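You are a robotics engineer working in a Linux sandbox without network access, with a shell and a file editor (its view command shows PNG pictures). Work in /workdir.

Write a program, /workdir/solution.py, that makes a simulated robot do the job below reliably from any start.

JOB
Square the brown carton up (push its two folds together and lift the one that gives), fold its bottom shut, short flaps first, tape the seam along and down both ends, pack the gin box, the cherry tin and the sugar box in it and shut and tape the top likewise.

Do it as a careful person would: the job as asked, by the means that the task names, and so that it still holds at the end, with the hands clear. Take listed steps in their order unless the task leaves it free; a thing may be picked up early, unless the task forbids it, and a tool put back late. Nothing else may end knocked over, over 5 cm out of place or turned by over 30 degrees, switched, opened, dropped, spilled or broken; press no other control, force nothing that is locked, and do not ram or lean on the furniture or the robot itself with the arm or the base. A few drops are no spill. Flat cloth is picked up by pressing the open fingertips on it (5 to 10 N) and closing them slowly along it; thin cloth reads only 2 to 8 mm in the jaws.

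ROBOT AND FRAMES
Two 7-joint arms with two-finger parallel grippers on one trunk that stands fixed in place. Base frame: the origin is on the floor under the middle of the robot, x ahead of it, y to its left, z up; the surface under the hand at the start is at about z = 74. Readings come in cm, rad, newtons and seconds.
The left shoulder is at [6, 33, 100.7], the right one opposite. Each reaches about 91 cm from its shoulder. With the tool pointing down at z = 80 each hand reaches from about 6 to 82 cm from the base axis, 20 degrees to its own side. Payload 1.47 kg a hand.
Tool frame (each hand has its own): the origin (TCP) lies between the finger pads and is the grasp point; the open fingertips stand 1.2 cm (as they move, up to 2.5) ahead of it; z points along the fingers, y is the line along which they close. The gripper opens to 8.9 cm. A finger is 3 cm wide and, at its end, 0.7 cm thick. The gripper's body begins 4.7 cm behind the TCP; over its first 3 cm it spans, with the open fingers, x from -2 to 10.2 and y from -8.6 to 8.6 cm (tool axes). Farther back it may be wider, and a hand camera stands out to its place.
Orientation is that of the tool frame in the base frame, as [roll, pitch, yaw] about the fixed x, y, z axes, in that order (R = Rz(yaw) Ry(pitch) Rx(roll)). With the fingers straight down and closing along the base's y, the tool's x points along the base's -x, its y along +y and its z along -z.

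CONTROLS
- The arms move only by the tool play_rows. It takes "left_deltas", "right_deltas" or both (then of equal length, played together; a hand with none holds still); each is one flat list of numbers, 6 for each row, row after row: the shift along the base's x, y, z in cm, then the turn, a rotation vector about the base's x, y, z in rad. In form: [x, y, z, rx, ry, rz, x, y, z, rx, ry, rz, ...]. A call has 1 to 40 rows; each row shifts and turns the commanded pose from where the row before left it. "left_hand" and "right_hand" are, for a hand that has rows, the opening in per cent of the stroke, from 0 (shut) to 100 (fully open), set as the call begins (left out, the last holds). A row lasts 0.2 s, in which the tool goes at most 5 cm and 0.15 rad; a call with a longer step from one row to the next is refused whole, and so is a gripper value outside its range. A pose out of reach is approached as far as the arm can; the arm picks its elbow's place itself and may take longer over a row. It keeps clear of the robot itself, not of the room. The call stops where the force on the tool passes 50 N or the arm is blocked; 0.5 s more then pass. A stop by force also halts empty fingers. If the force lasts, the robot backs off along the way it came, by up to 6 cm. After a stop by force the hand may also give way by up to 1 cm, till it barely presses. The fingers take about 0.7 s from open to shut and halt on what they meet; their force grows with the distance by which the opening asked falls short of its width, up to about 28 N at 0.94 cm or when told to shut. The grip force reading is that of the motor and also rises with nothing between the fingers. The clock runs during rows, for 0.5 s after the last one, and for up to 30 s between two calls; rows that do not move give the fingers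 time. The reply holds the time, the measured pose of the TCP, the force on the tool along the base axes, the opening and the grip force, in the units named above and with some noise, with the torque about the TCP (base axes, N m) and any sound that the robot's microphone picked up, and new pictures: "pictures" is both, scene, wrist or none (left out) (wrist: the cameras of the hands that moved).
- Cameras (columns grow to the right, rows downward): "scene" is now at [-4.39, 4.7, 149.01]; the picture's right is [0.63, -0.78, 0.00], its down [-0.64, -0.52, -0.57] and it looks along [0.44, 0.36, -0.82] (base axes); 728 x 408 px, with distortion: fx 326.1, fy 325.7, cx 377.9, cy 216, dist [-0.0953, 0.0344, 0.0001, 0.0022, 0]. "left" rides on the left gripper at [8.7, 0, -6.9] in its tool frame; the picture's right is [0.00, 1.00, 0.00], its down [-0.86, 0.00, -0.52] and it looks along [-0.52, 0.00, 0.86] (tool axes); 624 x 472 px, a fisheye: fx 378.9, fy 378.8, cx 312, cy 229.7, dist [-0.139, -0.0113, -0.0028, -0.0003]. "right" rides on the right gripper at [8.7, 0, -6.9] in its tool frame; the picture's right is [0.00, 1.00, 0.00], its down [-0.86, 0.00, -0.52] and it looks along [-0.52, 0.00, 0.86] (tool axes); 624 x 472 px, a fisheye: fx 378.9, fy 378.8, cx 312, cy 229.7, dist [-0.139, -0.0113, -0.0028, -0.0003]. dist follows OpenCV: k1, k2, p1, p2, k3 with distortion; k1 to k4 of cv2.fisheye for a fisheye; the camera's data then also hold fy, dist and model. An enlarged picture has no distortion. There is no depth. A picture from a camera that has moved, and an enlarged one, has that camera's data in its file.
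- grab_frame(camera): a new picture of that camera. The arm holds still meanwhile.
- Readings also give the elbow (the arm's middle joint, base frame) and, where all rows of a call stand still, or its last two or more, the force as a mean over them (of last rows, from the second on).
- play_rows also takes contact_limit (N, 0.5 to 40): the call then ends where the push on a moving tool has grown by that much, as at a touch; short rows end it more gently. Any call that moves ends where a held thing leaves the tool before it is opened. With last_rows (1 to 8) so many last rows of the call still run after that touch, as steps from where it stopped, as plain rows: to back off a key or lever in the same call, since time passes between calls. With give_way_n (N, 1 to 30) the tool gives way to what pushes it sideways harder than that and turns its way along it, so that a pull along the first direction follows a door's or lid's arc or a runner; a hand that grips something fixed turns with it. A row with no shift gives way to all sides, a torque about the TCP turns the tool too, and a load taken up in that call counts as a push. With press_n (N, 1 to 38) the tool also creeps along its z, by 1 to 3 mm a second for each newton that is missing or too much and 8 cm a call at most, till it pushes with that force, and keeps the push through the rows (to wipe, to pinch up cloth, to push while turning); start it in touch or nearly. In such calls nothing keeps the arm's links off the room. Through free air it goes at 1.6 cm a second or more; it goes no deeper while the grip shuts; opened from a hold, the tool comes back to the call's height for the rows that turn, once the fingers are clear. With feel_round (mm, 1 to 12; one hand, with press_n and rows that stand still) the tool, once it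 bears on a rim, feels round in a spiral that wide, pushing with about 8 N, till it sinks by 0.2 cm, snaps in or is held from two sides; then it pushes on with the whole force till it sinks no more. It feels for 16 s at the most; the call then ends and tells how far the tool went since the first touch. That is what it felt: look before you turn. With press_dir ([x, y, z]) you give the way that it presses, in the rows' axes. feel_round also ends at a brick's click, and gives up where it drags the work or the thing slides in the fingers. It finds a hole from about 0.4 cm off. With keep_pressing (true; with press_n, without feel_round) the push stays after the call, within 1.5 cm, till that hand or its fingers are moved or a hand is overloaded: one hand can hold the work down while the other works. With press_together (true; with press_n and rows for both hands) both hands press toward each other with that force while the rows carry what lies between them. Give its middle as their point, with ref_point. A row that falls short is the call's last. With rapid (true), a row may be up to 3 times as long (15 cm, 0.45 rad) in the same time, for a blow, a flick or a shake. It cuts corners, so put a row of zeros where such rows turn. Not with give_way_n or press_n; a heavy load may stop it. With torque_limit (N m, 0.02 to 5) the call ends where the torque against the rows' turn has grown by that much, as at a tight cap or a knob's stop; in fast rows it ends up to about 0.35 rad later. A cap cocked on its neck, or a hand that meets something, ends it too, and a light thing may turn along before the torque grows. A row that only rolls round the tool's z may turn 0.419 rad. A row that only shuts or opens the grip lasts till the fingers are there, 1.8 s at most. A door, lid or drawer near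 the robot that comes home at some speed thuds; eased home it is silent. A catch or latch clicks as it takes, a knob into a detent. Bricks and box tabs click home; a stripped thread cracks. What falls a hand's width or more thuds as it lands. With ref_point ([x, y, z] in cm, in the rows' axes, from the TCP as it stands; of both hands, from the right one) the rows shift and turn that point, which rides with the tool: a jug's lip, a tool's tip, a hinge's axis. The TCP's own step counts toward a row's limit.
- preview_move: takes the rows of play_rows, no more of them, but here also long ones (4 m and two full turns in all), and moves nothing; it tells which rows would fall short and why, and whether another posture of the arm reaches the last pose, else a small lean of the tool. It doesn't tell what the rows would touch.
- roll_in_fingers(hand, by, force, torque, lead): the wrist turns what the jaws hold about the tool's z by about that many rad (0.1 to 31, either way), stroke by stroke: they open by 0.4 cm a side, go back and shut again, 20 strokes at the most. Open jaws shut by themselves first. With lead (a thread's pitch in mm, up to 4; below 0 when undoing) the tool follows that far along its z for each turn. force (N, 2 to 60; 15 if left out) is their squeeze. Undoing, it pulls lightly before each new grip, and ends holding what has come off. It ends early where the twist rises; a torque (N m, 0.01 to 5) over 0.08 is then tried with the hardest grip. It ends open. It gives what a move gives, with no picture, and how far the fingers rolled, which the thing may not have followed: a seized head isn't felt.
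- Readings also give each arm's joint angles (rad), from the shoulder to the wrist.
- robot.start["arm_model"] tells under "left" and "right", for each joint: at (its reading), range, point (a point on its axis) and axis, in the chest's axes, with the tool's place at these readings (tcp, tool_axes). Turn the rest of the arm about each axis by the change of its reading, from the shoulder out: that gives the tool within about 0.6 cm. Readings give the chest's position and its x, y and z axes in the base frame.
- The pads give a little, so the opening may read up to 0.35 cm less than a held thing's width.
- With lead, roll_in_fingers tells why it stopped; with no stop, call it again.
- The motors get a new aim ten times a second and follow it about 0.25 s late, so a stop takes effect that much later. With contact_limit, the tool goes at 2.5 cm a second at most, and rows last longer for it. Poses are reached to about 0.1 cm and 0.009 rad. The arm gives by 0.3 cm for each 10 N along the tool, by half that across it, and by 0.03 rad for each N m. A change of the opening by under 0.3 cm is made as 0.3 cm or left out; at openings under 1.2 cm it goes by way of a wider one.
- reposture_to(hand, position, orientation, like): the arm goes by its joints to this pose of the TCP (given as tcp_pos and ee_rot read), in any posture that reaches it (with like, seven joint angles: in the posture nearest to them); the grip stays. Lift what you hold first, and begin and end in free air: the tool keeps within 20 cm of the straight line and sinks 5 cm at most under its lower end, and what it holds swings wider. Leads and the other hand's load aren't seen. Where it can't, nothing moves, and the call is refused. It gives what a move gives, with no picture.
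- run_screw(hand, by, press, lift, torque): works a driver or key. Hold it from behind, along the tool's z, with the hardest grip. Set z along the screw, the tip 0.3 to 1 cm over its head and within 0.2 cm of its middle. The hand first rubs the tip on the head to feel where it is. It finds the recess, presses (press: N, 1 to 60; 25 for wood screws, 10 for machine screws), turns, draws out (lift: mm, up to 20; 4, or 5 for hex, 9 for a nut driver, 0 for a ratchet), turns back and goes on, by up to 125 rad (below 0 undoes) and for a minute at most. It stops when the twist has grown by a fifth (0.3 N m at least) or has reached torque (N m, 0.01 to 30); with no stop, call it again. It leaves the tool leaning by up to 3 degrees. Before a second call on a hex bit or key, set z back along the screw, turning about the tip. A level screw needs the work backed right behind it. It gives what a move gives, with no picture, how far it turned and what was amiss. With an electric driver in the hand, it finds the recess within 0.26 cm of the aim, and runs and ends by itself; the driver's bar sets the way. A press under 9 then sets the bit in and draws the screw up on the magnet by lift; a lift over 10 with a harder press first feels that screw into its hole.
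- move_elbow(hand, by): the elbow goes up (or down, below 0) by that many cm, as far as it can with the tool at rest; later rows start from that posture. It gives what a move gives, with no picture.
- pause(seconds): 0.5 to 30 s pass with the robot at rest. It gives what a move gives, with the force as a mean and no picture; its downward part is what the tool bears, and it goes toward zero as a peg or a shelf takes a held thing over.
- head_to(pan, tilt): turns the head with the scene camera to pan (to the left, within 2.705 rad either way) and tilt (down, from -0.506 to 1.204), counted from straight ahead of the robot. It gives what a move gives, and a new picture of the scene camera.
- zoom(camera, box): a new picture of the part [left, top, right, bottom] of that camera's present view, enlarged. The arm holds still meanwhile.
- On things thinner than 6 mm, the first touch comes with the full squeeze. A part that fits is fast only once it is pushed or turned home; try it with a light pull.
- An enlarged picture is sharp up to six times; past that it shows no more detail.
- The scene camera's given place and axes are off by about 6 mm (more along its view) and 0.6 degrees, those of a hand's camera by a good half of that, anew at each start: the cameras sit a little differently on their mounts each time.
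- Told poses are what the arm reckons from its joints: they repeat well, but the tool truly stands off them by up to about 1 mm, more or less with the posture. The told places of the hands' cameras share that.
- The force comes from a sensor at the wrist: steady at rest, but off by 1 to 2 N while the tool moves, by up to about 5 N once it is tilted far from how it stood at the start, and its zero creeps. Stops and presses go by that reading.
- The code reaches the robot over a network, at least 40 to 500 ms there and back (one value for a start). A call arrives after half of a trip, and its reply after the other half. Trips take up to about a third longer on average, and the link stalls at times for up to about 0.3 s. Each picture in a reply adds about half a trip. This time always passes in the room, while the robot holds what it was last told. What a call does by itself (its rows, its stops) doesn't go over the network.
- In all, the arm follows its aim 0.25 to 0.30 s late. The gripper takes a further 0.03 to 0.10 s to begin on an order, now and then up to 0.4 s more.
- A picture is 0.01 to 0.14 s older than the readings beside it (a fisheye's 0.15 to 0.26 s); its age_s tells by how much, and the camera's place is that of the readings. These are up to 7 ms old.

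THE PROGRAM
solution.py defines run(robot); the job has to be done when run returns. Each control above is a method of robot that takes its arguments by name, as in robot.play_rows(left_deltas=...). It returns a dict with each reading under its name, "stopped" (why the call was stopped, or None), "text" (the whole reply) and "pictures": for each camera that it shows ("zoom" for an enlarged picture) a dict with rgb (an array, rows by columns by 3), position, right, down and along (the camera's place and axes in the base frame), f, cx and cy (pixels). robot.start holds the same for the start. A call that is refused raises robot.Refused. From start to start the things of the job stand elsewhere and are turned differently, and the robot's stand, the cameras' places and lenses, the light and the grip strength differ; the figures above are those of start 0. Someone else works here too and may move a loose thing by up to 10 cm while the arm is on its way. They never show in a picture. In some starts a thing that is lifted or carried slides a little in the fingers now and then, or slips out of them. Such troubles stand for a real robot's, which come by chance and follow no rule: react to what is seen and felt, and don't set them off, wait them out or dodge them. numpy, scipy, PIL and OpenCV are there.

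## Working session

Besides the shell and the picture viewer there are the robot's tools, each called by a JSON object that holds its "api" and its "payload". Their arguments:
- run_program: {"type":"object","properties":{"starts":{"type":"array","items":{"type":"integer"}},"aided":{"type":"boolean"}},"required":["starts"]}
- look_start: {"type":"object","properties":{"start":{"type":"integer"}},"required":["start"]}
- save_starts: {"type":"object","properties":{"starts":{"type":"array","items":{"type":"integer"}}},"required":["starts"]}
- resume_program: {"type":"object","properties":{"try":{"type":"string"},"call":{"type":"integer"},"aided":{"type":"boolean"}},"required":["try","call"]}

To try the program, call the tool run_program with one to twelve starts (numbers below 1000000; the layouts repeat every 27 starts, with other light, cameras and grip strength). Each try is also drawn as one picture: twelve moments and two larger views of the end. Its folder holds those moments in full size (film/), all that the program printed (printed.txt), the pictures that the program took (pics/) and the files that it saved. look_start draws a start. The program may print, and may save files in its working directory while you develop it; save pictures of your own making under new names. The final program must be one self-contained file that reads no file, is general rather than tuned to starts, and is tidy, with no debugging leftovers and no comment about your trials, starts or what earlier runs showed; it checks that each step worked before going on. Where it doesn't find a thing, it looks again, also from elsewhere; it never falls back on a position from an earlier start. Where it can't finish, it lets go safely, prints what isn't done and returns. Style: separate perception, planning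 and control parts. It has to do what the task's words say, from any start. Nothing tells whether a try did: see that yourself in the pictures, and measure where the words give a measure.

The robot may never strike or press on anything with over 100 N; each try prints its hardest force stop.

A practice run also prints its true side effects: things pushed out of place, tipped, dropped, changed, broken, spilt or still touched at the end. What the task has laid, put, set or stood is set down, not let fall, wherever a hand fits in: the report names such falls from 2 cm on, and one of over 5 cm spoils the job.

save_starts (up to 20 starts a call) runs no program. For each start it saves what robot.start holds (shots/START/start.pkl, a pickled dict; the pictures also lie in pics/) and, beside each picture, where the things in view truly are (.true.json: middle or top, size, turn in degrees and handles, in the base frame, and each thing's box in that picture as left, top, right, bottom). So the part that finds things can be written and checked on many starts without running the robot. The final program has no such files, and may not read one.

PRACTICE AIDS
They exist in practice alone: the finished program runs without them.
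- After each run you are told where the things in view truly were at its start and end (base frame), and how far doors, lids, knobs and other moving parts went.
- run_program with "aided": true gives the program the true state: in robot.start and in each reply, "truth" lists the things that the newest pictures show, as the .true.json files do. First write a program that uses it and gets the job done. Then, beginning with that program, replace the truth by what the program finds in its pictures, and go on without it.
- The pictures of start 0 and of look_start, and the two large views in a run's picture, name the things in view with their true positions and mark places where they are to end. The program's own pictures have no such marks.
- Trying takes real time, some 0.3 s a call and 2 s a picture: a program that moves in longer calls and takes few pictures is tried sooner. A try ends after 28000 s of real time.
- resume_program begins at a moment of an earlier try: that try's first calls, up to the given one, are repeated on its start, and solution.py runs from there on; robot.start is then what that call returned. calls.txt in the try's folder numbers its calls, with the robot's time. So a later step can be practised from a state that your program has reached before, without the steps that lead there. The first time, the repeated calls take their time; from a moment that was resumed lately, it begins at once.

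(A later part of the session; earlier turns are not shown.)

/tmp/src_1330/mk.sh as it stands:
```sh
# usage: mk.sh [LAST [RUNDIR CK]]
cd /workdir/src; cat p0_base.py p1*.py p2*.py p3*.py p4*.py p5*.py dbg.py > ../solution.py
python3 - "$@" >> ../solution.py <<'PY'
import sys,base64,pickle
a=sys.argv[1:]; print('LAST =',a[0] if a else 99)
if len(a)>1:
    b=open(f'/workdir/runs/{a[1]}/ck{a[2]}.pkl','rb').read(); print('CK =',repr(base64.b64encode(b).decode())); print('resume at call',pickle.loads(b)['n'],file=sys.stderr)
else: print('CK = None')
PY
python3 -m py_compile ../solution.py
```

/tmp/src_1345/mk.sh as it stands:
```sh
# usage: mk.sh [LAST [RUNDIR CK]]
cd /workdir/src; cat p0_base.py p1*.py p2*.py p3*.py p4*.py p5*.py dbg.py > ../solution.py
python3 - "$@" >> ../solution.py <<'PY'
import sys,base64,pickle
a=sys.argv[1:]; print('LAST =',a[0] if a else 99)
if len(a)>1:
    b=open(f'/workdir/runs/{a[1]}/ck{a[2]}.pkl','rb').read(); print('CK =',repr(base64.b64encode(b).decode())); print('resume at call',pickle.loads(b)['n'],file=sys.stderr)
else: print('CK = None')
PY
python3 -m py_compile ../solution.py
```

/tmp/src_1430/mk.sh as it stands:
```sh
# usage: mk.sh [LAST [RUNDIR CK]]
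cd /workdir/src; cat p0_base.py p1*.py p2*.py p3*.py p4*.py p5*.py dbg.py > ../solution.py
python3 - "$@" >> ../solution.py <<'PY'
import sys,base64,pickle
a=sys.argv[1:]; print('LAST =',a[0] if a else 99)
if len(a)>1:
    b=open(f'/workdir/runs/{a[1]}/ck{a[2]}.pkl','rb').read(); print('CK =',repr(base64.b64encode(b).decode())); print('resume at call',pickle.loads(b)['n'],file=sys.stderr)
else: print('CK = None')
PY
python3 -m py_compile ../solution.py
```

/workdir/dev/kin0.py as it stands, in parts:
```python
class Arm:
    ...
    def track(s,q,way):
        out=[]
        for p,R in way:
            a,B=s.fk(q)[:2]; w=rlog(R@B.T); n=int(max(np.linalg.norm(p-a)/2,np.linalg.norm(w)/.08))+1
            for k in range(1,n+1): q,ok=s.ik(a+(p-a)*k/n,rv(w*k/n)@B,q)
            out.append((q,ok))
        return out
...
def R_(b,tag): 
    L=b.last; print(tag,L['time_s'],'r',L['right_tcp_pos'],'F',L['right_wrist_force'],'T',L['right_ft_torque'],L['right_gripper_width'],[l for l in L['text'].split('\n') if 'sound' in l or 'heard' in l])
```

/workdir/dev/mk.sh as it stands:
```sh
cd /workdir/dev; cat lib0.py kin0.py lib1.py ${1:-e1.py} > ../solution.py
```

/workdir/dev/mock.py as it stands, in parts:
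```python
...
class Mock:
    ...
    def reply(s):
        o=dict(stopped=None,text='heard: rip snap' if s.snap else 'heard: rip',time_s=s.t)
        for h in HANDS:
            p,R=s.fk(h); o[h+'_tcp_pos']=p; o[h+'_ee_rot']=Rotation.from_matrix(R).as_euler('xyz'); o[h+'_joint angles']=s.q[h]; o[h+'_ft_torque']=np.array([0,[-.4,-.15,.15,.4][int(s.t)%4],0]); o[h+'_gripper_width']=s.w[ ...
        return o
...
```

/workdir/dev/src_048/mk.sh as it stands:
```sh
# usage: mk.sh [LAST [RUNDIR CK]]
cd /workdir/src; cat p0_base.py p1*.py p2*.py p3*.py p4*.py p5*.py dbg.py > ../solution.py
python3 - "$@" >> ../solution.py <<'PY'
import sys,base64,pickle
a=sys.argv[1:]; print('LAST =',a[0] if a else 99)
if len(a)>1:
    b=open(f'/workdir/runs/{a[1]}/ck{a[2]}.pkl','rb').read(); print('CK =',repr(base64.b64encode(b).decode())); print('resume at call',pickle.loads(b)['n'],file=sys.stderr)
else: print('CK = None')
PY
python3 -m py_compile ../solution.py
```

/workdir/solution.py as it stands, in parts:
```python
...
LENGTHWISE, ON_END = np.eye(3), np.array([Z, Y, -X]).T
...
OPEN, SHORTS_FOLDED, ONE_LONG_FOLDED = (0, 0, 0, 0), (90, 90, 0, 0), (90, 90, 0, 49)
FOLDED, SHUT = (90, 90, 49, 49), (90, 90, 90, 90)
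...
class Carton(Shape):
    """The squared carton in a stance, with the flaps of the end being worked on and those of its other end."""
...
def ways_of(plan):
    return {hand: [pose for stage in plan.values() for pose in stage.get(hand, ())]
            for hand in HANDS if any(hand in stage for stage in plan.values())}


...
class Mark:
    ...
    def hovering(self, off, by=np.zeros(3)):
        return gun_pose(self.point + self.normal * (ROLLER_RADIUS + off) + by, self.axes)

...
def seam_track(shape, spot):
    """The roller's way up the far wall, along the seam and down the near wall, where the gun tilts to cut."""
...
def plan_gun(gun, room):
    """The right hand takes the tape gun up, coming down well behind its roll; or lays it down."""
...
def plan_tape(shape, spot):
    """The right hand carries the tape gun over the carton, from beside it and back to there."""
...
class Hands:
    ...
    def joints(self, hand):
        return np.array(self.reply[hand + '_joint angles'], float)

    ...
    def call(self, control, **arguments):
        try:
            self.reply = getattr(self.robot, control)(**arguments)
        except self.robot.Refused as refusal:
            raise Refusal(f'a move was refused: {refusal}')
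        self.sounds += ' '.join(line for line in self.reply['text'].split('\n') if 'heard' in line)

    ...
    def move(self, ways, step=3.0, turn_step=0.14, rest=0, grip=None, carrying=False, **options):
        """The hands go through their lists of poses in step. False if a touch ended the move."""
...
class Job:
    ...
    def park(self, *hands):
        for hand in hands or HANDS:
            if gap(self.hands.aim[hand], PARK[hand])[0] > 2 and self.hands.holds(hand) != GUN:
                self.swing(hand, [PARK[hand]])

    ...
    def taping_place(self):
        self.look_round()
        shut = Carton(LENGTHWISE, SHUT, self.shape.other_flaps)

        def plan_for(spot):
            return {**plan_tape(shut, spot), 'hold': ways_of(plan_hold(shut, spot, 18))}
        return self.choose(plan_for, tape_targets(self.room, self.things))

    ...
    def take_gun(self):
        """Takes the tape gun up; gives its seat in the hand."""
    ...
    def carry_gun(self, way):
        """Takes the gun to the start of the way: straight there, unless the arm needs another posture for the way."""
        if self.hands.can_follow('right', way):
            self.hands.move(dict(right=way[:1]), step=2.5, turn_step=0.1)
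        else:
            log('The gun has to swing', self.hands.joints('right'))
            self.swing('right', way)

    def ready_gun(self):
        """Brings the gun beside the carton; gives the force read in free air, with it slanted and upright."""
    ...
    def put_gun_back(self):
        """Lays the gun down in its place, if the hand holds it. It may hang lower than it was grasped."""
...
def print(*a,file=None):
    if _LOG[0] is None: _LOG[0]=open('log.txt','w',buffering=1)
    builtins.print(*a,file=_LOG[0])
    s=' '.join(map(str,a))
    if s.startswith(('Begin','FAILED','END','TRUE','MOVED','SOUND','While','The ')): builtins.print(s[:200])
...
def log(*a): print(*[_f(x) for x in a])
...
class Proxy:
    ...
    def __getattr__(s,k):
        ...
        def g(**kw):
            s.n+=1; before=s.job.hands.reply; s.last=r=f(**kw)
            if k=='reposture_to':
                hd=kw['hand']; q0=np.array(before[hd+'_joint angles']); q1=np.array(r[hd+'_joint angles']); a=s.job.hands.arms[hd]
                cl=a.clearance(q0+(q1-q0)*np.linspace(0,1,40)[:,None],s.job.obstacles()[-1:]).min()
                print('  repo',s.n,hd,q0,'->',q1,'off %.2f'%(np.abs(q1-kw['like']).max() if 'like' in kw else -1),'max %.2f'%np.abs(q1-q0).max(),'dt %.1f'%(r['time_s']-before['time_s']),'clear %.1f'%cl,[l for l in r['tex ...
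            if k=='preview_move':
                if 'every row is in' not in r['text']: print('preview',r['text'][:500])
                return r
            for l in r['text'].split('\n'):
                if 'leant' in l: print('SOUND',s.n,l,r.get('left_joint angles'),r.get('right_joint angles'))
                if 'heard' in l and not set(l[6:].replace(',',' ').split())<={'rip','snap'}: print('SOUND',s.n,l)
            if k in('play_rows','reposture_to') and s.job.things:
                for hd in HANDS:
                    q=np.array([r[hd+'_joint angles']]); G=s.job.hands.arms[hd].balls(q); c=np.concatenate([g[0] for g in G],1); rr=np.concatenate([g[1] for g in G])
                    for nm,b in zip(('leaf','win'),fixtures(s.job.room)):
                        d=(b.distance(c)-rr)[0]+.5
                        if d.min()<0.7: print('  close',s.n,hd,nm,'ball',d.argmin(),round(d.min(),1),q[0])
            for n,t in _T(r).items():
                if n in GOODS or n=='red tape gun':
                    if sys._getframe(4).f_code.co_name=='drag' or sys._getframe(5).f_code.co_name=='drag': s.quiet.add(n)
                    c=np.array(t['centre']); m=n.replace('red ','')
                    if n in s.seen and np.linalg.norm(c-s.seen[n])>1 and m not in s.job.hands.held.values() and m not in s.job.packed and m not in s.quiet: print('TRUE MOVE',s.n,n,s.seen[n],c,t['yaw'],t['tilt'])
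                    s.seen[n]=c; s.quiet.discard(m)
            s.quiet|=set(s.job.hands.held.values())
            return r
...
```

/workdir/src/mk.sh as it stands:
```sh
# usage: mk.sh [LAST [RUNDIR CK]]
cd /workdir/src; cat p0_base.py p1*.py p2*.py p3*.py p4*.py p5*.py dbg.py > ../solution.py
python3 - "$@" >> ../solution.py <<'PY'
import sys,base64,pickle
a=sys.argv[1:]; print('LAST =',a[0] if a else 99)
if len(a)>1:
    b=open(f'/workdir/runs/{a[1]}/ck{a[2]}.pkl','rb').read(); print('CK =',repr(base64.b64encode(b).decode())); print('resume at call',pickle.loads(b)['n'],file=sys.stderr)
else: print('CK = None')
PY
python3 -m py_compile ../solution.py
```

```bash
cd /workdir; cat > dev/exp_post.py <<'EOF'
def EXP(job):
    job.park(); h=job.hands; arm=h.arms['right']; job.shape=Carton(LENGTHWISE,SHUT,SHUT); job.spot=job.taping_place(); log('spot',job.spot)
    J=lambda t:log(t,h.joints('right'),h.reply['right_elbow'],h.reply['right_tcp_pos'])
    def taping():
        job.ready_gun(); plan=plan_tape(job.shape,job.spot); track=seam_track(job.shape,job.spot); track['cut']=track['cut'][:3]
        h.move(dict(right=plan['above']['right']+plan['enter']['right']),step=2)
        h.move(dict(right=[m.hovering(0,Z*1.5) for ms in track.values() for m in ms]),step=1.2,turn_step=0.06); J('cut')
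        h.move(plan['leave'],step=2); J('leave')
        return plan
    def elbow(by):
        h.call('move_elbow',hand='right',by=by); J('elbow'); print([l for l in h.reply['text'].split('\n') if not l.startswith(('left_','right_','chest','head pan'))])
    job.take_gun(); J('high'); way=ways_of(plan_gun(job.gun_home,job.room))['right']
    for k in range(3):
        print('== pass',k); job.shape=Carton(LENGTHWISE,SHUT,OPEN if k==2 else SHUT)
        plan=taping()
        if k!=1: h.move(plan['slanted'],step=2.5,turn_step=0.1); J('slanted')
        elbow(20)
        job.carry_gun(way); J('high')
        h.move(dict(right=way[1:4]),step=2.5); J('near'); h.move(dict(right=way[:1]),step=2.5)
    job.put_gun_back()
EOF
sh src/mk.sh 0; cat dev/exp_post.py >> solution.py
```

```text
(no output)
```

{"api": "run_program", "payload": {"starts": [18,0], "aided": true}}

```text
start 18: the program ran to its end; ended at 147 s after 68 calls; force stops 0; side effects: kit taper is still touched; picture: runs/081_start18/film.png
truly, at the start (base frame, cm): brown carton middle [37.8, 24.4, 74.2], turned -92.0 degrees; gin box middle [58.6, 54.4, 75.7], turned 1.0 degrees; brown carton inside top [33.4, 24.6, 82.3], turned -92.0 degrees; cherry tin middle [39.1, 51.5, 76.0], turned -19.0 degrees; sugar box middle [28.7, 46.4, 75.7], turned 6.0 degrees; brown carton left bottom flap middle [29.3, 28.8, 74.8], turned to 0.0 degrees (shut 90.0, open 0.0); brown carton left wall middle [38.0, 28.4, 74.8], turned to 2.0 degrees (shut 90.0, open 0.0); brown carton left top flap middle [46.7, 28.0, 74.8], turned to 0.0 degrees (shut 90.0, open 0.0); brown carton front bottom flap middle [28.7, 24.8, 74.2], turned to 0.0 degrees (shut 90.0, open 0.0); brown carton back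 wall middle [37.2, 8.4, 75.1], turned to 178.0 degrees (shut 90.0, open 0.0); brown carton back top flap middle [46.3, 8.0, 75.1], turned to 0.0 degrees (shut 90.0, open 0.0); brown carton back bottom flap middle [28.0, 8.8, 75.1], turned to 0.0 degrees (shut 90.0, open 0.0); brown carton front top flap middle [46.9, 24.0, 74.2], turned to 0.0 degrees (shut 90.0, open 0.0); red tape gun middle [47.4, -10.4, 76.9], turned -19.0 degrees; leaflet middle [75.3, 16.8, 87.3], turned -89.0 degrees
truly, at the end (base frame, cm): gin box middle [58.6, 54.4, 75.7], turned 1.0 degrees; brown carton inside top [33.4, 24.6, 82.3], turned -92.0 degrees; cherry tin middle [39.1, 51.5, 76.0], turned -19.0 degrees; sugar box middle [28.7, 46.4, 75.7], turned 6.0 degrees; red tape gun middle [47.8, -10.6, 98.1], turned -19.0 degrees; brown carton back top flap middle [46.3, 8.0, 75.1], turned to 0.0 degrees (shut 90.0, open 0.0); brown carton back wall middle [37.2, 8.4, 75.1], turned to 178.0 degrees (shut 90.0, open 0.0); brown carton back bottom flap middle [28.0, 8.8, 75.1], turned to 0.0 degrees (shut 90.0, open 0.0); bar caddy middle [47.4, -36.5, 76.9], turned -90.0 degrees; brown carton left bottom flap middle [29.3, 28.8, 74.8], turned to 0.0 degrees (shut 90.0, open 0.0); brown carton front top flap middle [46.9, 24.0, 74.2], turned to 0.0 degrees (shut 90.0, open 0.0); brown carton front bottom flap middle [28.7, 24.8, 74.2], turned to 0.0 degrees (shut 90.0, open 0.0); brown carton left wall middle [38.0, 28.4, 74.8], turned to 2.0 degrees (shut 90.0, open 0.0)
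truly, parts that move: brown carton left bottom flap turns from 90 (shut) to 0 (open) degrees: 0 at the start, 0 to 0 on the way, 0 at the end; brown carton left wall turns from 90 (shut) to 0 (open) degrees: 2 at the start, 2 to 2 on the way, 2 at the end; brown carton left top flap turns from 90 (shut) to 0 (open) degrees: 0 at the start, 0 to 0 on the way, 0 at the end; brown carton front bottom flap turns from 90 (shut) to 0 (open) degrees: 0 at the start, 0 to 0 on the way, 0 at the end; brown carton back wall turns from 90 (shut) to 0 (open) degrees: 178 at the start, 178 to 178 on the way, 178 at the end; brown carton back top flap turns from 90 (shut) to 0 (open) degrees: 0 at the start, 0 to 0 on the way, 0 at the end; brown carton back bottom flap turns from 90 (shut) to 0 (open) degrees: 0 at the start, 0 to 0 on the way, 0 at the end; brown carton front top flap turns from 90 (shut) to 0 (open) degrees: 0 at the start, 0 to 0 on the way, 0 at the end
The gun has to swing [ 2.02  0.26 -1.09  2.06  2.44 -0.86 -1.4 ]
FAILED exp
END after 0 survey call 68 real 235

start 0: the program ran to its end; ended at 152 s after 74 calls; force stops 0; side effects: kit taper is still touched; picture: runs/081_start0/film.png
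truly, at the start (base frame, cm): brown carton middle [39.5, 23.5, 74.2], turned -70.0 degrees; gin box middle [53.4, 53.3, 75.7], turned -89.0 degrees; brown carton inside top [35.4, 21.9, 82.3], turned -70.0 degrees; cherry tin middle [39.7, 45.9, 76.0], turned -32.0 degrees; sugar box middle [62.4, 52.1, 75.7], turned -66.0 degrees; brown carton back wall middle [45.1, 8.5, 75.1], turned to 178.0 degrees (shut 90.0, open 0.0); brown carton back top flap middle [53.7, 11.7, 75.1], turned to 0.0 degrees (shut 90.0, open 0.0); brown carton back bottom flap middle [36.5, 5.3, 75.1], turned to 0.0 degrees (shut 90.0, open 0.0); brown carton left bottom flap middle [29.9, 24.2, 74.8], turned to 0.0 degrees (shut 90.0, open 0.0); brown carton left wall middle [38.1, 27.2, 74.8], turned to 2.0 degrees (shut 90.0, open 0.0); brown carton front top flap middle [48.1, 26.6, 74.2], turned to 0.0 degrees (shut 90.0, open 0.0); brown carton front bottom flap middle [31.0, 20.3, 74.2], turned to 0.0 degrees (shut 90.0, open 0.0); red tape gun middle [53.2, -12.4, 76.9], turned -11.0 degrees; brown carton left top flap middle [46.3, 30.3, 74.8], turned to 0.0 degrees (shut 90.0, open 0.0)
truly, at the end (base frame, cm): brown carton middle [39.5, 23.5, 74.2], turned -70.0 degrees; gin box middle [53.4, 53.3, 75.7], turned -89.0 degrees; brown carton inside top [35.4, 21.9, 82.3], turned -70.0 degrees; cherry tin middle [39.7, 45.9, 76.0], turned -32.0 degrees; sugar box middle [62.4, 52.1, 75.7], turned -66.0 degrees; red tape gun middle [60.3, -5.7, 113.4], turned 3.0 degrees; brown carton left bottom flap middle [29.9, 24.2, 74.8], turned to 0.0 degrees (shut 90.0, open 0.0); brown carton left wall middle [38.1, 27.2, 74.8], turned to 2.0 degrees (shut 90.0, open 0.0); brown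 carton front bottom flap middle [31.0, 20.3, 74.2], turned to 0.0 degrees (shut 90.0, open 0.0)
truly, parts that move: brown carton back wall turns from 90 (shut) to 0 (open) degrees: 178 at the start, 178 to 178 on the way, 178 at the end; brown carton back top flap turns from 90 (shut) to 0 (open) degrees: 0 at the start, 0 to 0 on the way, 0 at the end; brown carton back bottom flap turns from 90 (shut) to 0 (open) degrees: 0 at the start, 0 to 0 on the way, 0 at the end; brown carton left bottom flap turns from 90 (shut) to 0 (open) degrees: 0 at the start, 0 to 0 on the way, 0 at the end; brown carton left wall turns from 90 (shut) to 0 (open) degrees: 2 at the start, 2 to 2 on the way, 2 at the end; brown carton front top flap turns from 90 (shut) to 0 (open) degrees: 0 at the start, 0 to 0 on the way, 0 at the end; brown carton front bottom flap turns from 90 (shut) to 0 (open) degrees: 0 at the start, 0 to 0 on the way, 0 at the end; brown carton left top flap turns from 90 (shut) to 0 (open) degrees: 0 at the start, 0 to 0 on the way, 0 at the end
The gun has to swing [ 0.11 -0.36  0.44  2.54 -0.84  0.48  1.44]
The gun has to swing [-0.35 -0.53  0.87  2.6  -0.36  0.32  1.07]
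The gun has to swing [ 1.47 -0.66 -0.66  2.26  2.85 -0.45 -0.98]
The posture was refused right [ 1.47 -0.66 -0.66  2.26  2.85 -0.45 -0.98] [ 0.6  -0.32 -0.03  2.52 -1.08  0.6   1.58]
The gun has to swing [ 1.79  0.12 -0.96  2.14  2.2  -0.72 -1.44]
The posture was refused right [ 1.79  0.12 -0.96  2.14  2.2  -0.72 -1.44] [ 0.69 -0.5  -0.13  2.43  1.08  0.33  0.82]
SOUND short time_s: 152.0
left_tcp_pos: [22.98, 32.01, 115.98]
left_ee_rot: [3.14, 0.0, -0.265]
left_wrist_force: [0.4, 0.7, 0.2]
left_ft_torque: [-0.12, 0.04, -0.01]
left_gripper_width: 8.87
left_gri
FAILED exp
END after 0 survey call 74 real 272
```

```bash
cd /workdir; for s in 18 0; do echo == $s; sed -n '/^spot/,$p' runs/081_start$s/log.txt | grep -v '^choose\|^  slip\|^sight\|^gripped\|^weights\|^  File\|^    \|^$' | sed 's/| l \[[^|]*|//' | cut -c1-200; done
```

```text
== 18
spot (45.9 14.1 14.1)
  repo 25 right [ 0.04 -0.94 -0.01  2.18 -0.01  1.9  -0.24] -> [ 0.1  -0.09  0.69  2.58 -1.27  0.67  2.19] off 0.04 max 2.42 dt 7.3 clear 4.3 []
high [ 0.22 -0.41  0.56  2.53 -0.73  0.72  1.59] [-2.1, -32.0, 129.3] [42.46, -10.2, 98.82]
== pass 0
cut [ 1.96 -0.47 -0.61  2.85  0.66 -0.42  1.52] [12.41, -40.58, 128.78] [23.9, 8.47, 98.86]
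leave [ 0.83 -0.68 -0.2   2.62  0.92  0.52  0.99] [-2.98, -44.21, 126.8] [37.33, -3.69, 109.28]
slanted [ 1.15 -0.36 -0.53  2.4   1.35  0.37  0.35] [5.92, -39.6, 129.71] [46.83, -1.26, 107.01]
elbow [ 0.72 -0.3  -0.16  2.39  1.46  0.51  0.32] [3.57, -36.1, 130.2] [46.82, -1.21, 107.09]
['time_s: 94.0', 'right hand out of reach, approached as far as the arm can: row 1']
high [-0.17 -0.61  0.92  2.58 -0.35  0.58  1.32] [-7.32, -26.39, 126.49] [42.39, -10.55, 98.76]
near [-0.96 -0.8   1.85  2.67 -0.45  0.03  1.84] [-2.4, -12.02, 120.0] [41.55, -10.23, 78.0]
== pass 1
cut [ 0.99 -0.38  0.29  2.56  2.29  0.07  0.09] [1.4, -37.3, 129.8] [24.01, 8.53, 98.93]
leave [ 2.11 -1.04 -0.85  2.23  2.17 -0.74 -0.55] [21.41, -51.19, 118.5] [37.34, -3.64, 109.38]
elbow [ 1.79 -0.7  -0.95  2.13  2.98 -0.54 -1.32] [13.72, -48.2, 125.1] [37.14, -3.47, 109.37]
['time_s: 137.3', 'right hand out of reach, approached as far as the arm can: row 1']
high [ 2.01  0.25 -1.07  2.06  2.42 -0.86 -1.38] [5.99, -22.22, 128.51] [42.22, -10.48, 98.76]
near [ 1.88  0.84 -0.85  2.19  2.58 -0.36 -1.06] [2.51, -8.8, 117.69] [41.39, -10.23, 78.0]
== pass 2
The gun has to swing [ 2.02  0.26 -1.09  2.06  2.44 -0.86 -1.4 ]
swing right -20.5 [ 0.07 -0.41  0.36  2.28  1.37  0.76  0.56] 1
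Traceback (most recent call last):
<run_path>.Trouble: the right arm has no posture for its next move
FAILED exp
END after 0 survey call 68 real 235
== 0
spot (50.0 9.0 1.2)
  repo 25 right [ 0.04 -0.94 -0.02  2.18 -0.01  1.9  -0.24] -> [-0.09 -0.48  0.36  2.36 -0.79  1.18  0.96] off 0.01 max 1.19 dt 5.4 clear 26.0 []
  repo 26 right [-0.09 -0.48  0.36  2.36 -0.79  1.18  0.96] -> [-0.07 -0.03  0.61  2.53 -1.59  0.47  2.15] off 0.12 max 1.20 dt 2.2 clear 4.7 []
high [ 0.11 -0.36  0.44  2.54 -0.84  0.48  1.44] [-0.1, -31.39, 129.78] [47.72, -13.04, 98.71]
== pass 0
The gun has to swing [ 0.11 -0.36  0.44  2.54 -0.84  0.48  1.44]
  repo 42 right [ 0.11 -0.36  0.44  2.54 -0.84  0.48  1.44] -> [ 1.45 -0.59 -0.72  2.55  1.15 -0.07  0.56] off 0.10 max 1.99 dt 3.5 clear 5.6 []
cut [ 1.46 -0.28 -0.14  2.8   0.66 -0.45  1.81] [6.39, -36.09, 130.3] [27.36, 8.5, 98.93]
leave [ 0.5  -0.78  0.12  2.7   1.06  0.48  1.09] [-9.0, -40.6, 125.29] [37.64, -6.3, 109.37]
slanted [ 0.69 -0.41 -0.12  2.49  1.54  0.29  0.36] [1.0, -38.01, 129.61] [47.4, -6.12, 107.25]
elbow [ 0.69 -0.41 -0.12  2.49  1.54  0.29  0.35] [1.02, -37.9, 129.59] [47.42, -6.08, 107.2]
['time_s: 93.9', 'right hand out of reach, approached as far as the arm can: row 1']
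high [-0.36 -0.54  0.89  2.6  -0.31  0.32  1.03] [-4.0, -24.78, 127.5] [48.18, -13.71, 98.95]
near [-1.25 -0.87  1.91  2.68 -0.31 -0.31  1.49] [3.3, -9.21, 118.31] [47.23, -13.5, 78.11]
== pass 1
The gun has to swing [-0.35 -0.53  0.87  2.6  -0.36  0.32  1.07]
  repo 56 right [-0.35 -0.53  0.87  2.6  -0.36  0.32  1.07] -> [ 1.45 -0.6  -0.73  2.56  1.06 -0.07  0.65] off 0.01 max 1.80 dt 3.3 clear 5.8 []
cut [ 1.46 -0.27 -0.13  2.8   0.67 -0.46  1.81] [6.42, -35.89, 130.3] [27.33, 8.52, 98.79]
leave [ 1.78 -0.86 -0.68  2.36  2.2  -0.6  -0.3 ] [13.31, -51.41, 122.9] [37.54, -6.22, 109.2]
elbow [ 1.47 -0.66 -0.66  2.26  2.85 -0.45 -0.98] [7.7, -47.99, 126.4] [37.59, -6.27, 109.23]
['time_s: 134.0', 'right hand out of reach, approached as far as the arm can: row 1']
The gun has to swing [ 1.47 -0.66 -0.66  2.26  2.85 -0.45 -0.98]
The posture was refused right [ 1.47 -0.66 -0.66  2.26  2.85 -0.45 -0.98] [ 0.6  -0.32 -0.03  2.52 -1.08  0.6   1.58]
high [ 1.77  0.13 -0.95  2.12  2.23 -0.72 -1.46] [8.8, -25.41, 129.3] [48.15, -13.55, 98.75]
near [ 1.87  0.93 -1.    2.29  2.42 -0.04 -1.05] [2.81, -7.7, 115.99] [47.35, -13.45, 77.93]
== pass 2
The gun has to swing [ 1.79  0.12 -0.96  2.14  2.2  -0.72 -1.44]
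The posture was refused right [ 1.79  0.12 -0.96  2.14  2.2  -0.72 -1.44] [ 0.69 -0.5  -0.13  2.43  1.08  0.33  0.82]
SOUND short time_s: 152.0
left_tcp_pos: [22.98, 32.01, 115.98]
left_ee_rot: [3.14, 0.0, -0.265]
left_wrist_force: [0.4, 0.7, 0.2]
left_ft_torque: [-0.12, 0.04, -0.01]
left_gripper_width: 8.87
left_gripper_force: 0.0
left_joint angles: [0.058, -0.937, 0.0, 2.18, 0.002, 1.899, -0.208]
left_elbow: [-14.49, 34.2, 122.31]
right_tcp_pos: [56.93, -5.76, 117.78]
right_ee_rot: [-2.67, 0.728, -1.231]
right_wrist_force: [-0.8, 0.9, -4.9]
right_ft_torque: [-0.09, 0.11, -0.07]
right_gripper_width: 2.19
right_gripper_force: 27.9
right_joint angles: [3.023, -0.902, -1.571, 0.607, 2.473, -1.398, -1.03]
right_elbow: [29.49, -30.49, 118.91]
right hand out of reach, approached as far as the arm can: row 6 (row 6: joint 1 at its end (1 is at the shoulder); short by 0.6 cm and 0.035 rad)
right joints allow a turn about the tool's z of: [4.014, -2.094]
chest position: [0.01, 0.02, 100.71]
chest axes: [[1.0, 0.0001, -0.0001], [-0.0001, 1.0, 0.0], [0.0001, 0.0, 1.0]]
head pan, tilt: [0.201, 0.901] {}
at t 152.0  r [56.93, -5.76, 117.78] F[-0.8, 0.9, -4.9] w2.19
Traceback (most recent call last):
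<run_path>.Trouble: a move has ended short
FAILED exp
END after 0 survey call 74 real 272
```

```bash
cd /workdir; wc -l src/*.py; cat src/p2_arm.py
```

```text
   126 src/dbg.py
    28 src/final.py
    94 src/p0_base.py
   462 src/p1_see.py
   211 src/p2_arm.py
   535 src/p3_plan.py
   259 src/p4_control.py
   792 src/p5_job.py
    16 src/p6_run.py
  2523 total
# ================================================================ planning: free room and arm postures

@dataclass
class Bulk:
    """A box with rounded corners that stands on the table; it may lean toward its x by so many degrees."""
    spot: Spot
    half: tuple
    top: float
    rounding: float = 0.0
    lean: float = 0.0

    def distance(self, points):
        p = self.spot.local(points)
        out = np.abs(p @ turn(Y, self.lean)[:, :2]) - self.half
        aside = np.linalg.norm(np.maximum(out, 0), axis=-1) + np.minimum(out.max(-1), 0) - self.rounding
        return np.maximum(aside, p[..., 2] - self.top)


@dataclass
class Balls:
    centres: np.ndarray
    radii: np.ndarray
    top = 0.0    # there is no use in going over them

    def distance(self, points):
        return (np.linalg.norm(points[..., None, :] - self.centres, axis=-1) - self.radii).min(-1)


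def bulks(things):
    """What the goods and the tape gun take up where they lie."""
    out = []
    for name, spot in things.items():
        if name == GUN:
            roll, nose = (Spot(*spot.world(p)[:2], spot.yaw) for p in (ROLL, (16, -2.5, 0)))
            out += [Bulk(spot, (6.8, 1), 4.4), Bulk(roll, (0, 0), 5.7, 5.3), Bulk(nose, (9.5, 2.5), 5.9)]
        else:
            length, width, height = GOODS[name]
            rounding = width / 2 if length == width else 0
            out.append(Bulk(spot, (length / 2 - rounding, width / 2 - rounding), height, rounding))
    return out


def fixtures(room):
    """The leaflet, the window and the wall behind the table."""
    return [Bulk(Spot(*room.leaflet.world((6, 0, 0))[:2], room.leaflet.yaw), (6, LEAFLET + 1), 27, lean=25),
            Bulk(Spot(50, room.left + 50.5, 0), (150, 50), 200), Bulk(Spot(room.front + 119, 0, 0), (50, 200), 200)]


def clearance(points, obstacles):
    return min((bulk.distance(points).min() for bulk in obstacles), default=np.inf)


@dataclass
class Load:
    """What a hand holds, in its tool frame: balls round it (place, radius), and the side that may not point down.
    What hangs from the fingers has its balls under them (depth, radius)."""
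    balls: list
    top: np.ndarray
    hanging: tuple = ()


LIGHT_LOAD = Load([], -Z)


class Arm:
    """Kinematics of one arm, on many postures at once."""

    def __init__(self, start, hand):
        model = start['arm_model'][hand]
        chest, origin = np.array(start['chest axes']).T, np.array(start['chest position'])
        self.rest = np.array(model['at'])
        self.low, self.high = np.array(model['range']).T
        self.points = np.array(model['point']) @ chest.T + origin
        self.axes = np.array([unit(a) for a in model['axis']]) @ chest.T
        self.tcp = chest @ model['tcp'] + origin
        tool = chest @ np.array(model['tool_axes']).T
        self.tool = frame(tool[:, 2], tool[:, 0])
        self.skew = [np.cross(np.eye(3), a) for a in self.axes]
        self.side, self.load = SIDES[hand], LIGHT_LOAD

    def forward(self, q):
        spin, shift = np.tile(np.eye(3), (len(q), 1, 1)), np.zeros((len(q), 3))
        points, axes = np.empty((2, len(q), 7, 3))
        for i, (point, skew) in enumerate(zip(self.points, self.skew)):
            points[:, i], axes[:, i] = spin @ point + shift, spin @ self.axes[i]
            d = (q[:, i] - self.rest[i])[:, None, None]
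            spin = spin @ (np.eye(3) + np.sin(d) * skew + (1 - np.cos(d)) * (skew @ skew))
            shift = points[:, i] - spin @ point
        return spin @ self.tcp + shift, spin @ self.tool, points, axes

    def solve(self, pose, q, rounds):
        """Least joint motion to the pose; gives the postures and how far each falls short."""
        for _ in range(rounds):
            p, tool, points, axes = self.forward(q)
            miss = np.hstack([(pose[0] - p) / 30, rotvec(pose[1] @ tool.transpose(0, 2, 1))])
            jt = np.concatenate([np.cross(axes, p[:, None] - points) / 30, axes], axis=2)
            step = (jt @ np.linalg.solve(jt.transpose(0, 2, 1) @ jt + 1e-4 * np.eye(6), miss[..., None]))[..., 0]
            step *= 0.3 / np.maximum(np.abs(step).max(1, keepdims=True), 0.3)
            q = np.clip(q + step, self.low, self.high)
        return q, 30 * np.abs(miss).max(1)

    def balls(self, q):
        """Centres and radii of balls that hold the links, and of those that hold the hand."""
        p, tool, points, axes = self.forward(q)
        shoulder, upper, elbow, wrist = (points[:, i] for i in (1, 2, 3, 4))
        fore = wrist + axes[:, 4] * np.sum(axes[:, 4] * (elbow - wrist), 1, keepdims=True)
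        out = axes[:, 3] * self.side    # the forearm is cranked to this side
        links = [(elbow + out * 7, 6), (fore + (wrist - fore) * 0.27 + out * 7, 6), (elbow - out * 2, 6)]
        links += [(upper, 7), ((shoulder + upper) / 2, 8)]
        links += [(wrist + axes[:, 5] * s, 5.5) for s in (-3.5, 3.5)]
        links += [(fore + (wrist - fore) * s, 6) for s in (0.25, 0.5, 0.75)]
        links += [(p - tool[:, :, 2] * s, 5) for s in (22, 27)]
        parts = [((0, 3, 0), 2.5), ((0, -3, 0), 2.5), ((0, 5.5, -6), 3.2), ((0, -5.5, -6), 3.2),
                 ((8.5, 0, -7.5), 3.2), ((-3, 0, -16), 5), ((0, 0, -12), 5)]
        hand = [(p + tool @ np.array(place, float), r) for place, r in parts + self.load.balls]
        hand += [(p - Z * np.minimum(depth, p[:, 2:] - TABLE), r) for depth, r in self.load.hanging]
        return [(np.stack([c for c, _ in group], 1), np.array([r for _, r in group])) for group in (links, hand)]

    def clearance(self, q, obstacles):
        """Free room (cm) between each posture and the obstacles."""
        return np.min([(bulk.distance(centres) - radii).min(1)
                       for centres, radii in self.balls(q) for bulk in obstacles], 0)

    def margin(self, q, room):
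        """Free room (cm) round each posture. Joint limits and singular postures count in; a near touch counts extra."""
        (links, radii), (hand, hand_radii) = self.balls(q)
        every, all_radii = np.concatenate([links, hand], 1), np.r_[radii, hand_radii]
        fixed = np.min([bulk.distance(every) for bulk in fixtures(room)], 0) - all_radii + 0.5
        mast = np.hypot(every[..., 0] + 8, every[..., 1]) - all_radii - 6
        table = links[..., 2] - radii - TABLE - 6
        limits = 25 * np.minimum(q - self.low, self.high - q)
        stretch = 25 * (q[:, 3:4] - 0.35)
        singular = 12 * (np.hypot(np.sin(q[:, 1:2]), np.cos(q[:, 2:3])) - 0.25)
        upset = 25 * (self.forward(q)[1][:, 2:] @ self.load.top + 0.25)
        near = fixed + 3 * np.minimum(fixed - 1.5, 0)
        return np.concatenate([near, mast, table, limits, stretch, singular, upset], 1).min(1)

    def trace(self, q, way):
        """The postures that each of q passes through on the way's straight lines, and how far they fall short."""
        for a, b in zip(way, way[1:]):
            distance, angle = gap(a, b)
            count = int(max(distance / 3, angle / 0.12)) + 1
            for k in range(1, count + 1):
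                q, short = self.solve(between(a, b, k / count), q, 3)
                yield q, short

    def follow(self, q, way, room):
        """The least margin while each posture follows the way, and where it ends."""
        worst = self.margin(q, room)
        for after, short in self.trace(q, way):
            calm, q = 15 * (0.6 - np.abs(after - q).max(1)), after
            worst = np.minimum.reduce([worst, calm, np.where(short > 0.3, -20 - short, self.margin(q, room))])
        return worst, q

    def would_touch(self, q, way, obstacles):
        """Whether the arm would run into one of the obstacles if it followed the way from the posture."""
        free = self.clearance(np.vstack([q] + [after for after, _ in self.trace(q[None], way)]), obstacles)
        return free.min() < min(-0.3, free[0] - 0.1)

    def postures(self, pose):
        """Postures that reach the pose, with the elbow in many places."""
        toward = np.radians(bearing(pose[0] - pose[1][:, 2] * 25 - self.points[0]))
        seeds = [[toward + swing, pitch, -swing, 1.8, 0, 1.2, roll] for swing in np.linspace(-1.2, 1.2, 7)
                 for pitch in (-0.4, 0.5) for roll in (-2, 0, 2)]
        q, short = self.solve(pose, np.array(seeds), 40)
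        overturned = q[np.abs(q[:, 4]) > 2]
        if len(overturned):
            righted = overturned * (1, 1, 1, 1, 1, -1, 1) - np.pi * np.sign(overturned) * (0, 0, 0, 0, 1, 0, 1)
            q, short = self.solve(pose, np.vstack([q, righted]), 20)
        return q[short < 0.05]

    def pose(self, q):
        place, tool, _, _ = self.forward(q[None])
        return place[0], tool[0]

    def strays(self, start, end):
        """Whether the tool leaves the straight line by more than the robot allows, if the joints turn evenly."""
        path = self.forward(np.linspace(start, end, 20))[0]
        aside = np.linalg.norm(path - np.linspace(path[0], path[-1], 20), axis=1).max()
        return aside > 16 or min(path[0, 2], path[-1, 2]) - path[:, 2].min() > 3.5

    def stations(self, start, end):
        """Postures between the two, so close that the robot takes no way of its own from one to the next."""
        for count in range(1, 7):
            q = np.linspace(start, end, count + 1)
            if not any(self.strays(a, b) for a, b in zip(q, q[1:])):
                break
        return q[1:-1]

    def best_posture(self, way, room, now=None, obstacles=()):
        """The posture at the way's first pose that leaves most room: on the way, and on the swing to it from now."""
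        q = self.postures(way[0])
        if not len(q):
            return -99.0, -99.0, None
        on_way, last = self.follow(q, way, room)
        on_swing = np.full(len(q), np.inf)
        # Plain postures are preferred; an upright upper arm leaves open which way the robot turns it.
        cost = np.abs(q[:, [2, 4]]) @ (1.0, 0.4) + 3 * (np.abs(q[:, 2]) > 2.2) + 2 * (np.abs(q[:, 1]) < 0.12)
        cost += np.abs(last[:, 4]) > 2
        if now is not None:
            allowed = max(0.0, 3 - self.margin(now[None], room)[0])
            for share in np.linspace(0.06, 0.94, 15):
                passing = now + (q - now) * share
                on_swing = np.minimum.reduce([on_swing, self.margin(passing, room) + allowed,
                                              self.clearance(passing, obstacles)])
            cost += 0.1 * np.abs(q - now).sum(1)
        least = np.minimum(on_way, on_swing)
        best = np.argmax(np.minimum(least, 6) + np.minimum(least - 2, 0) - cost)
        return on_way[best], on_swing[best], q[best]
```

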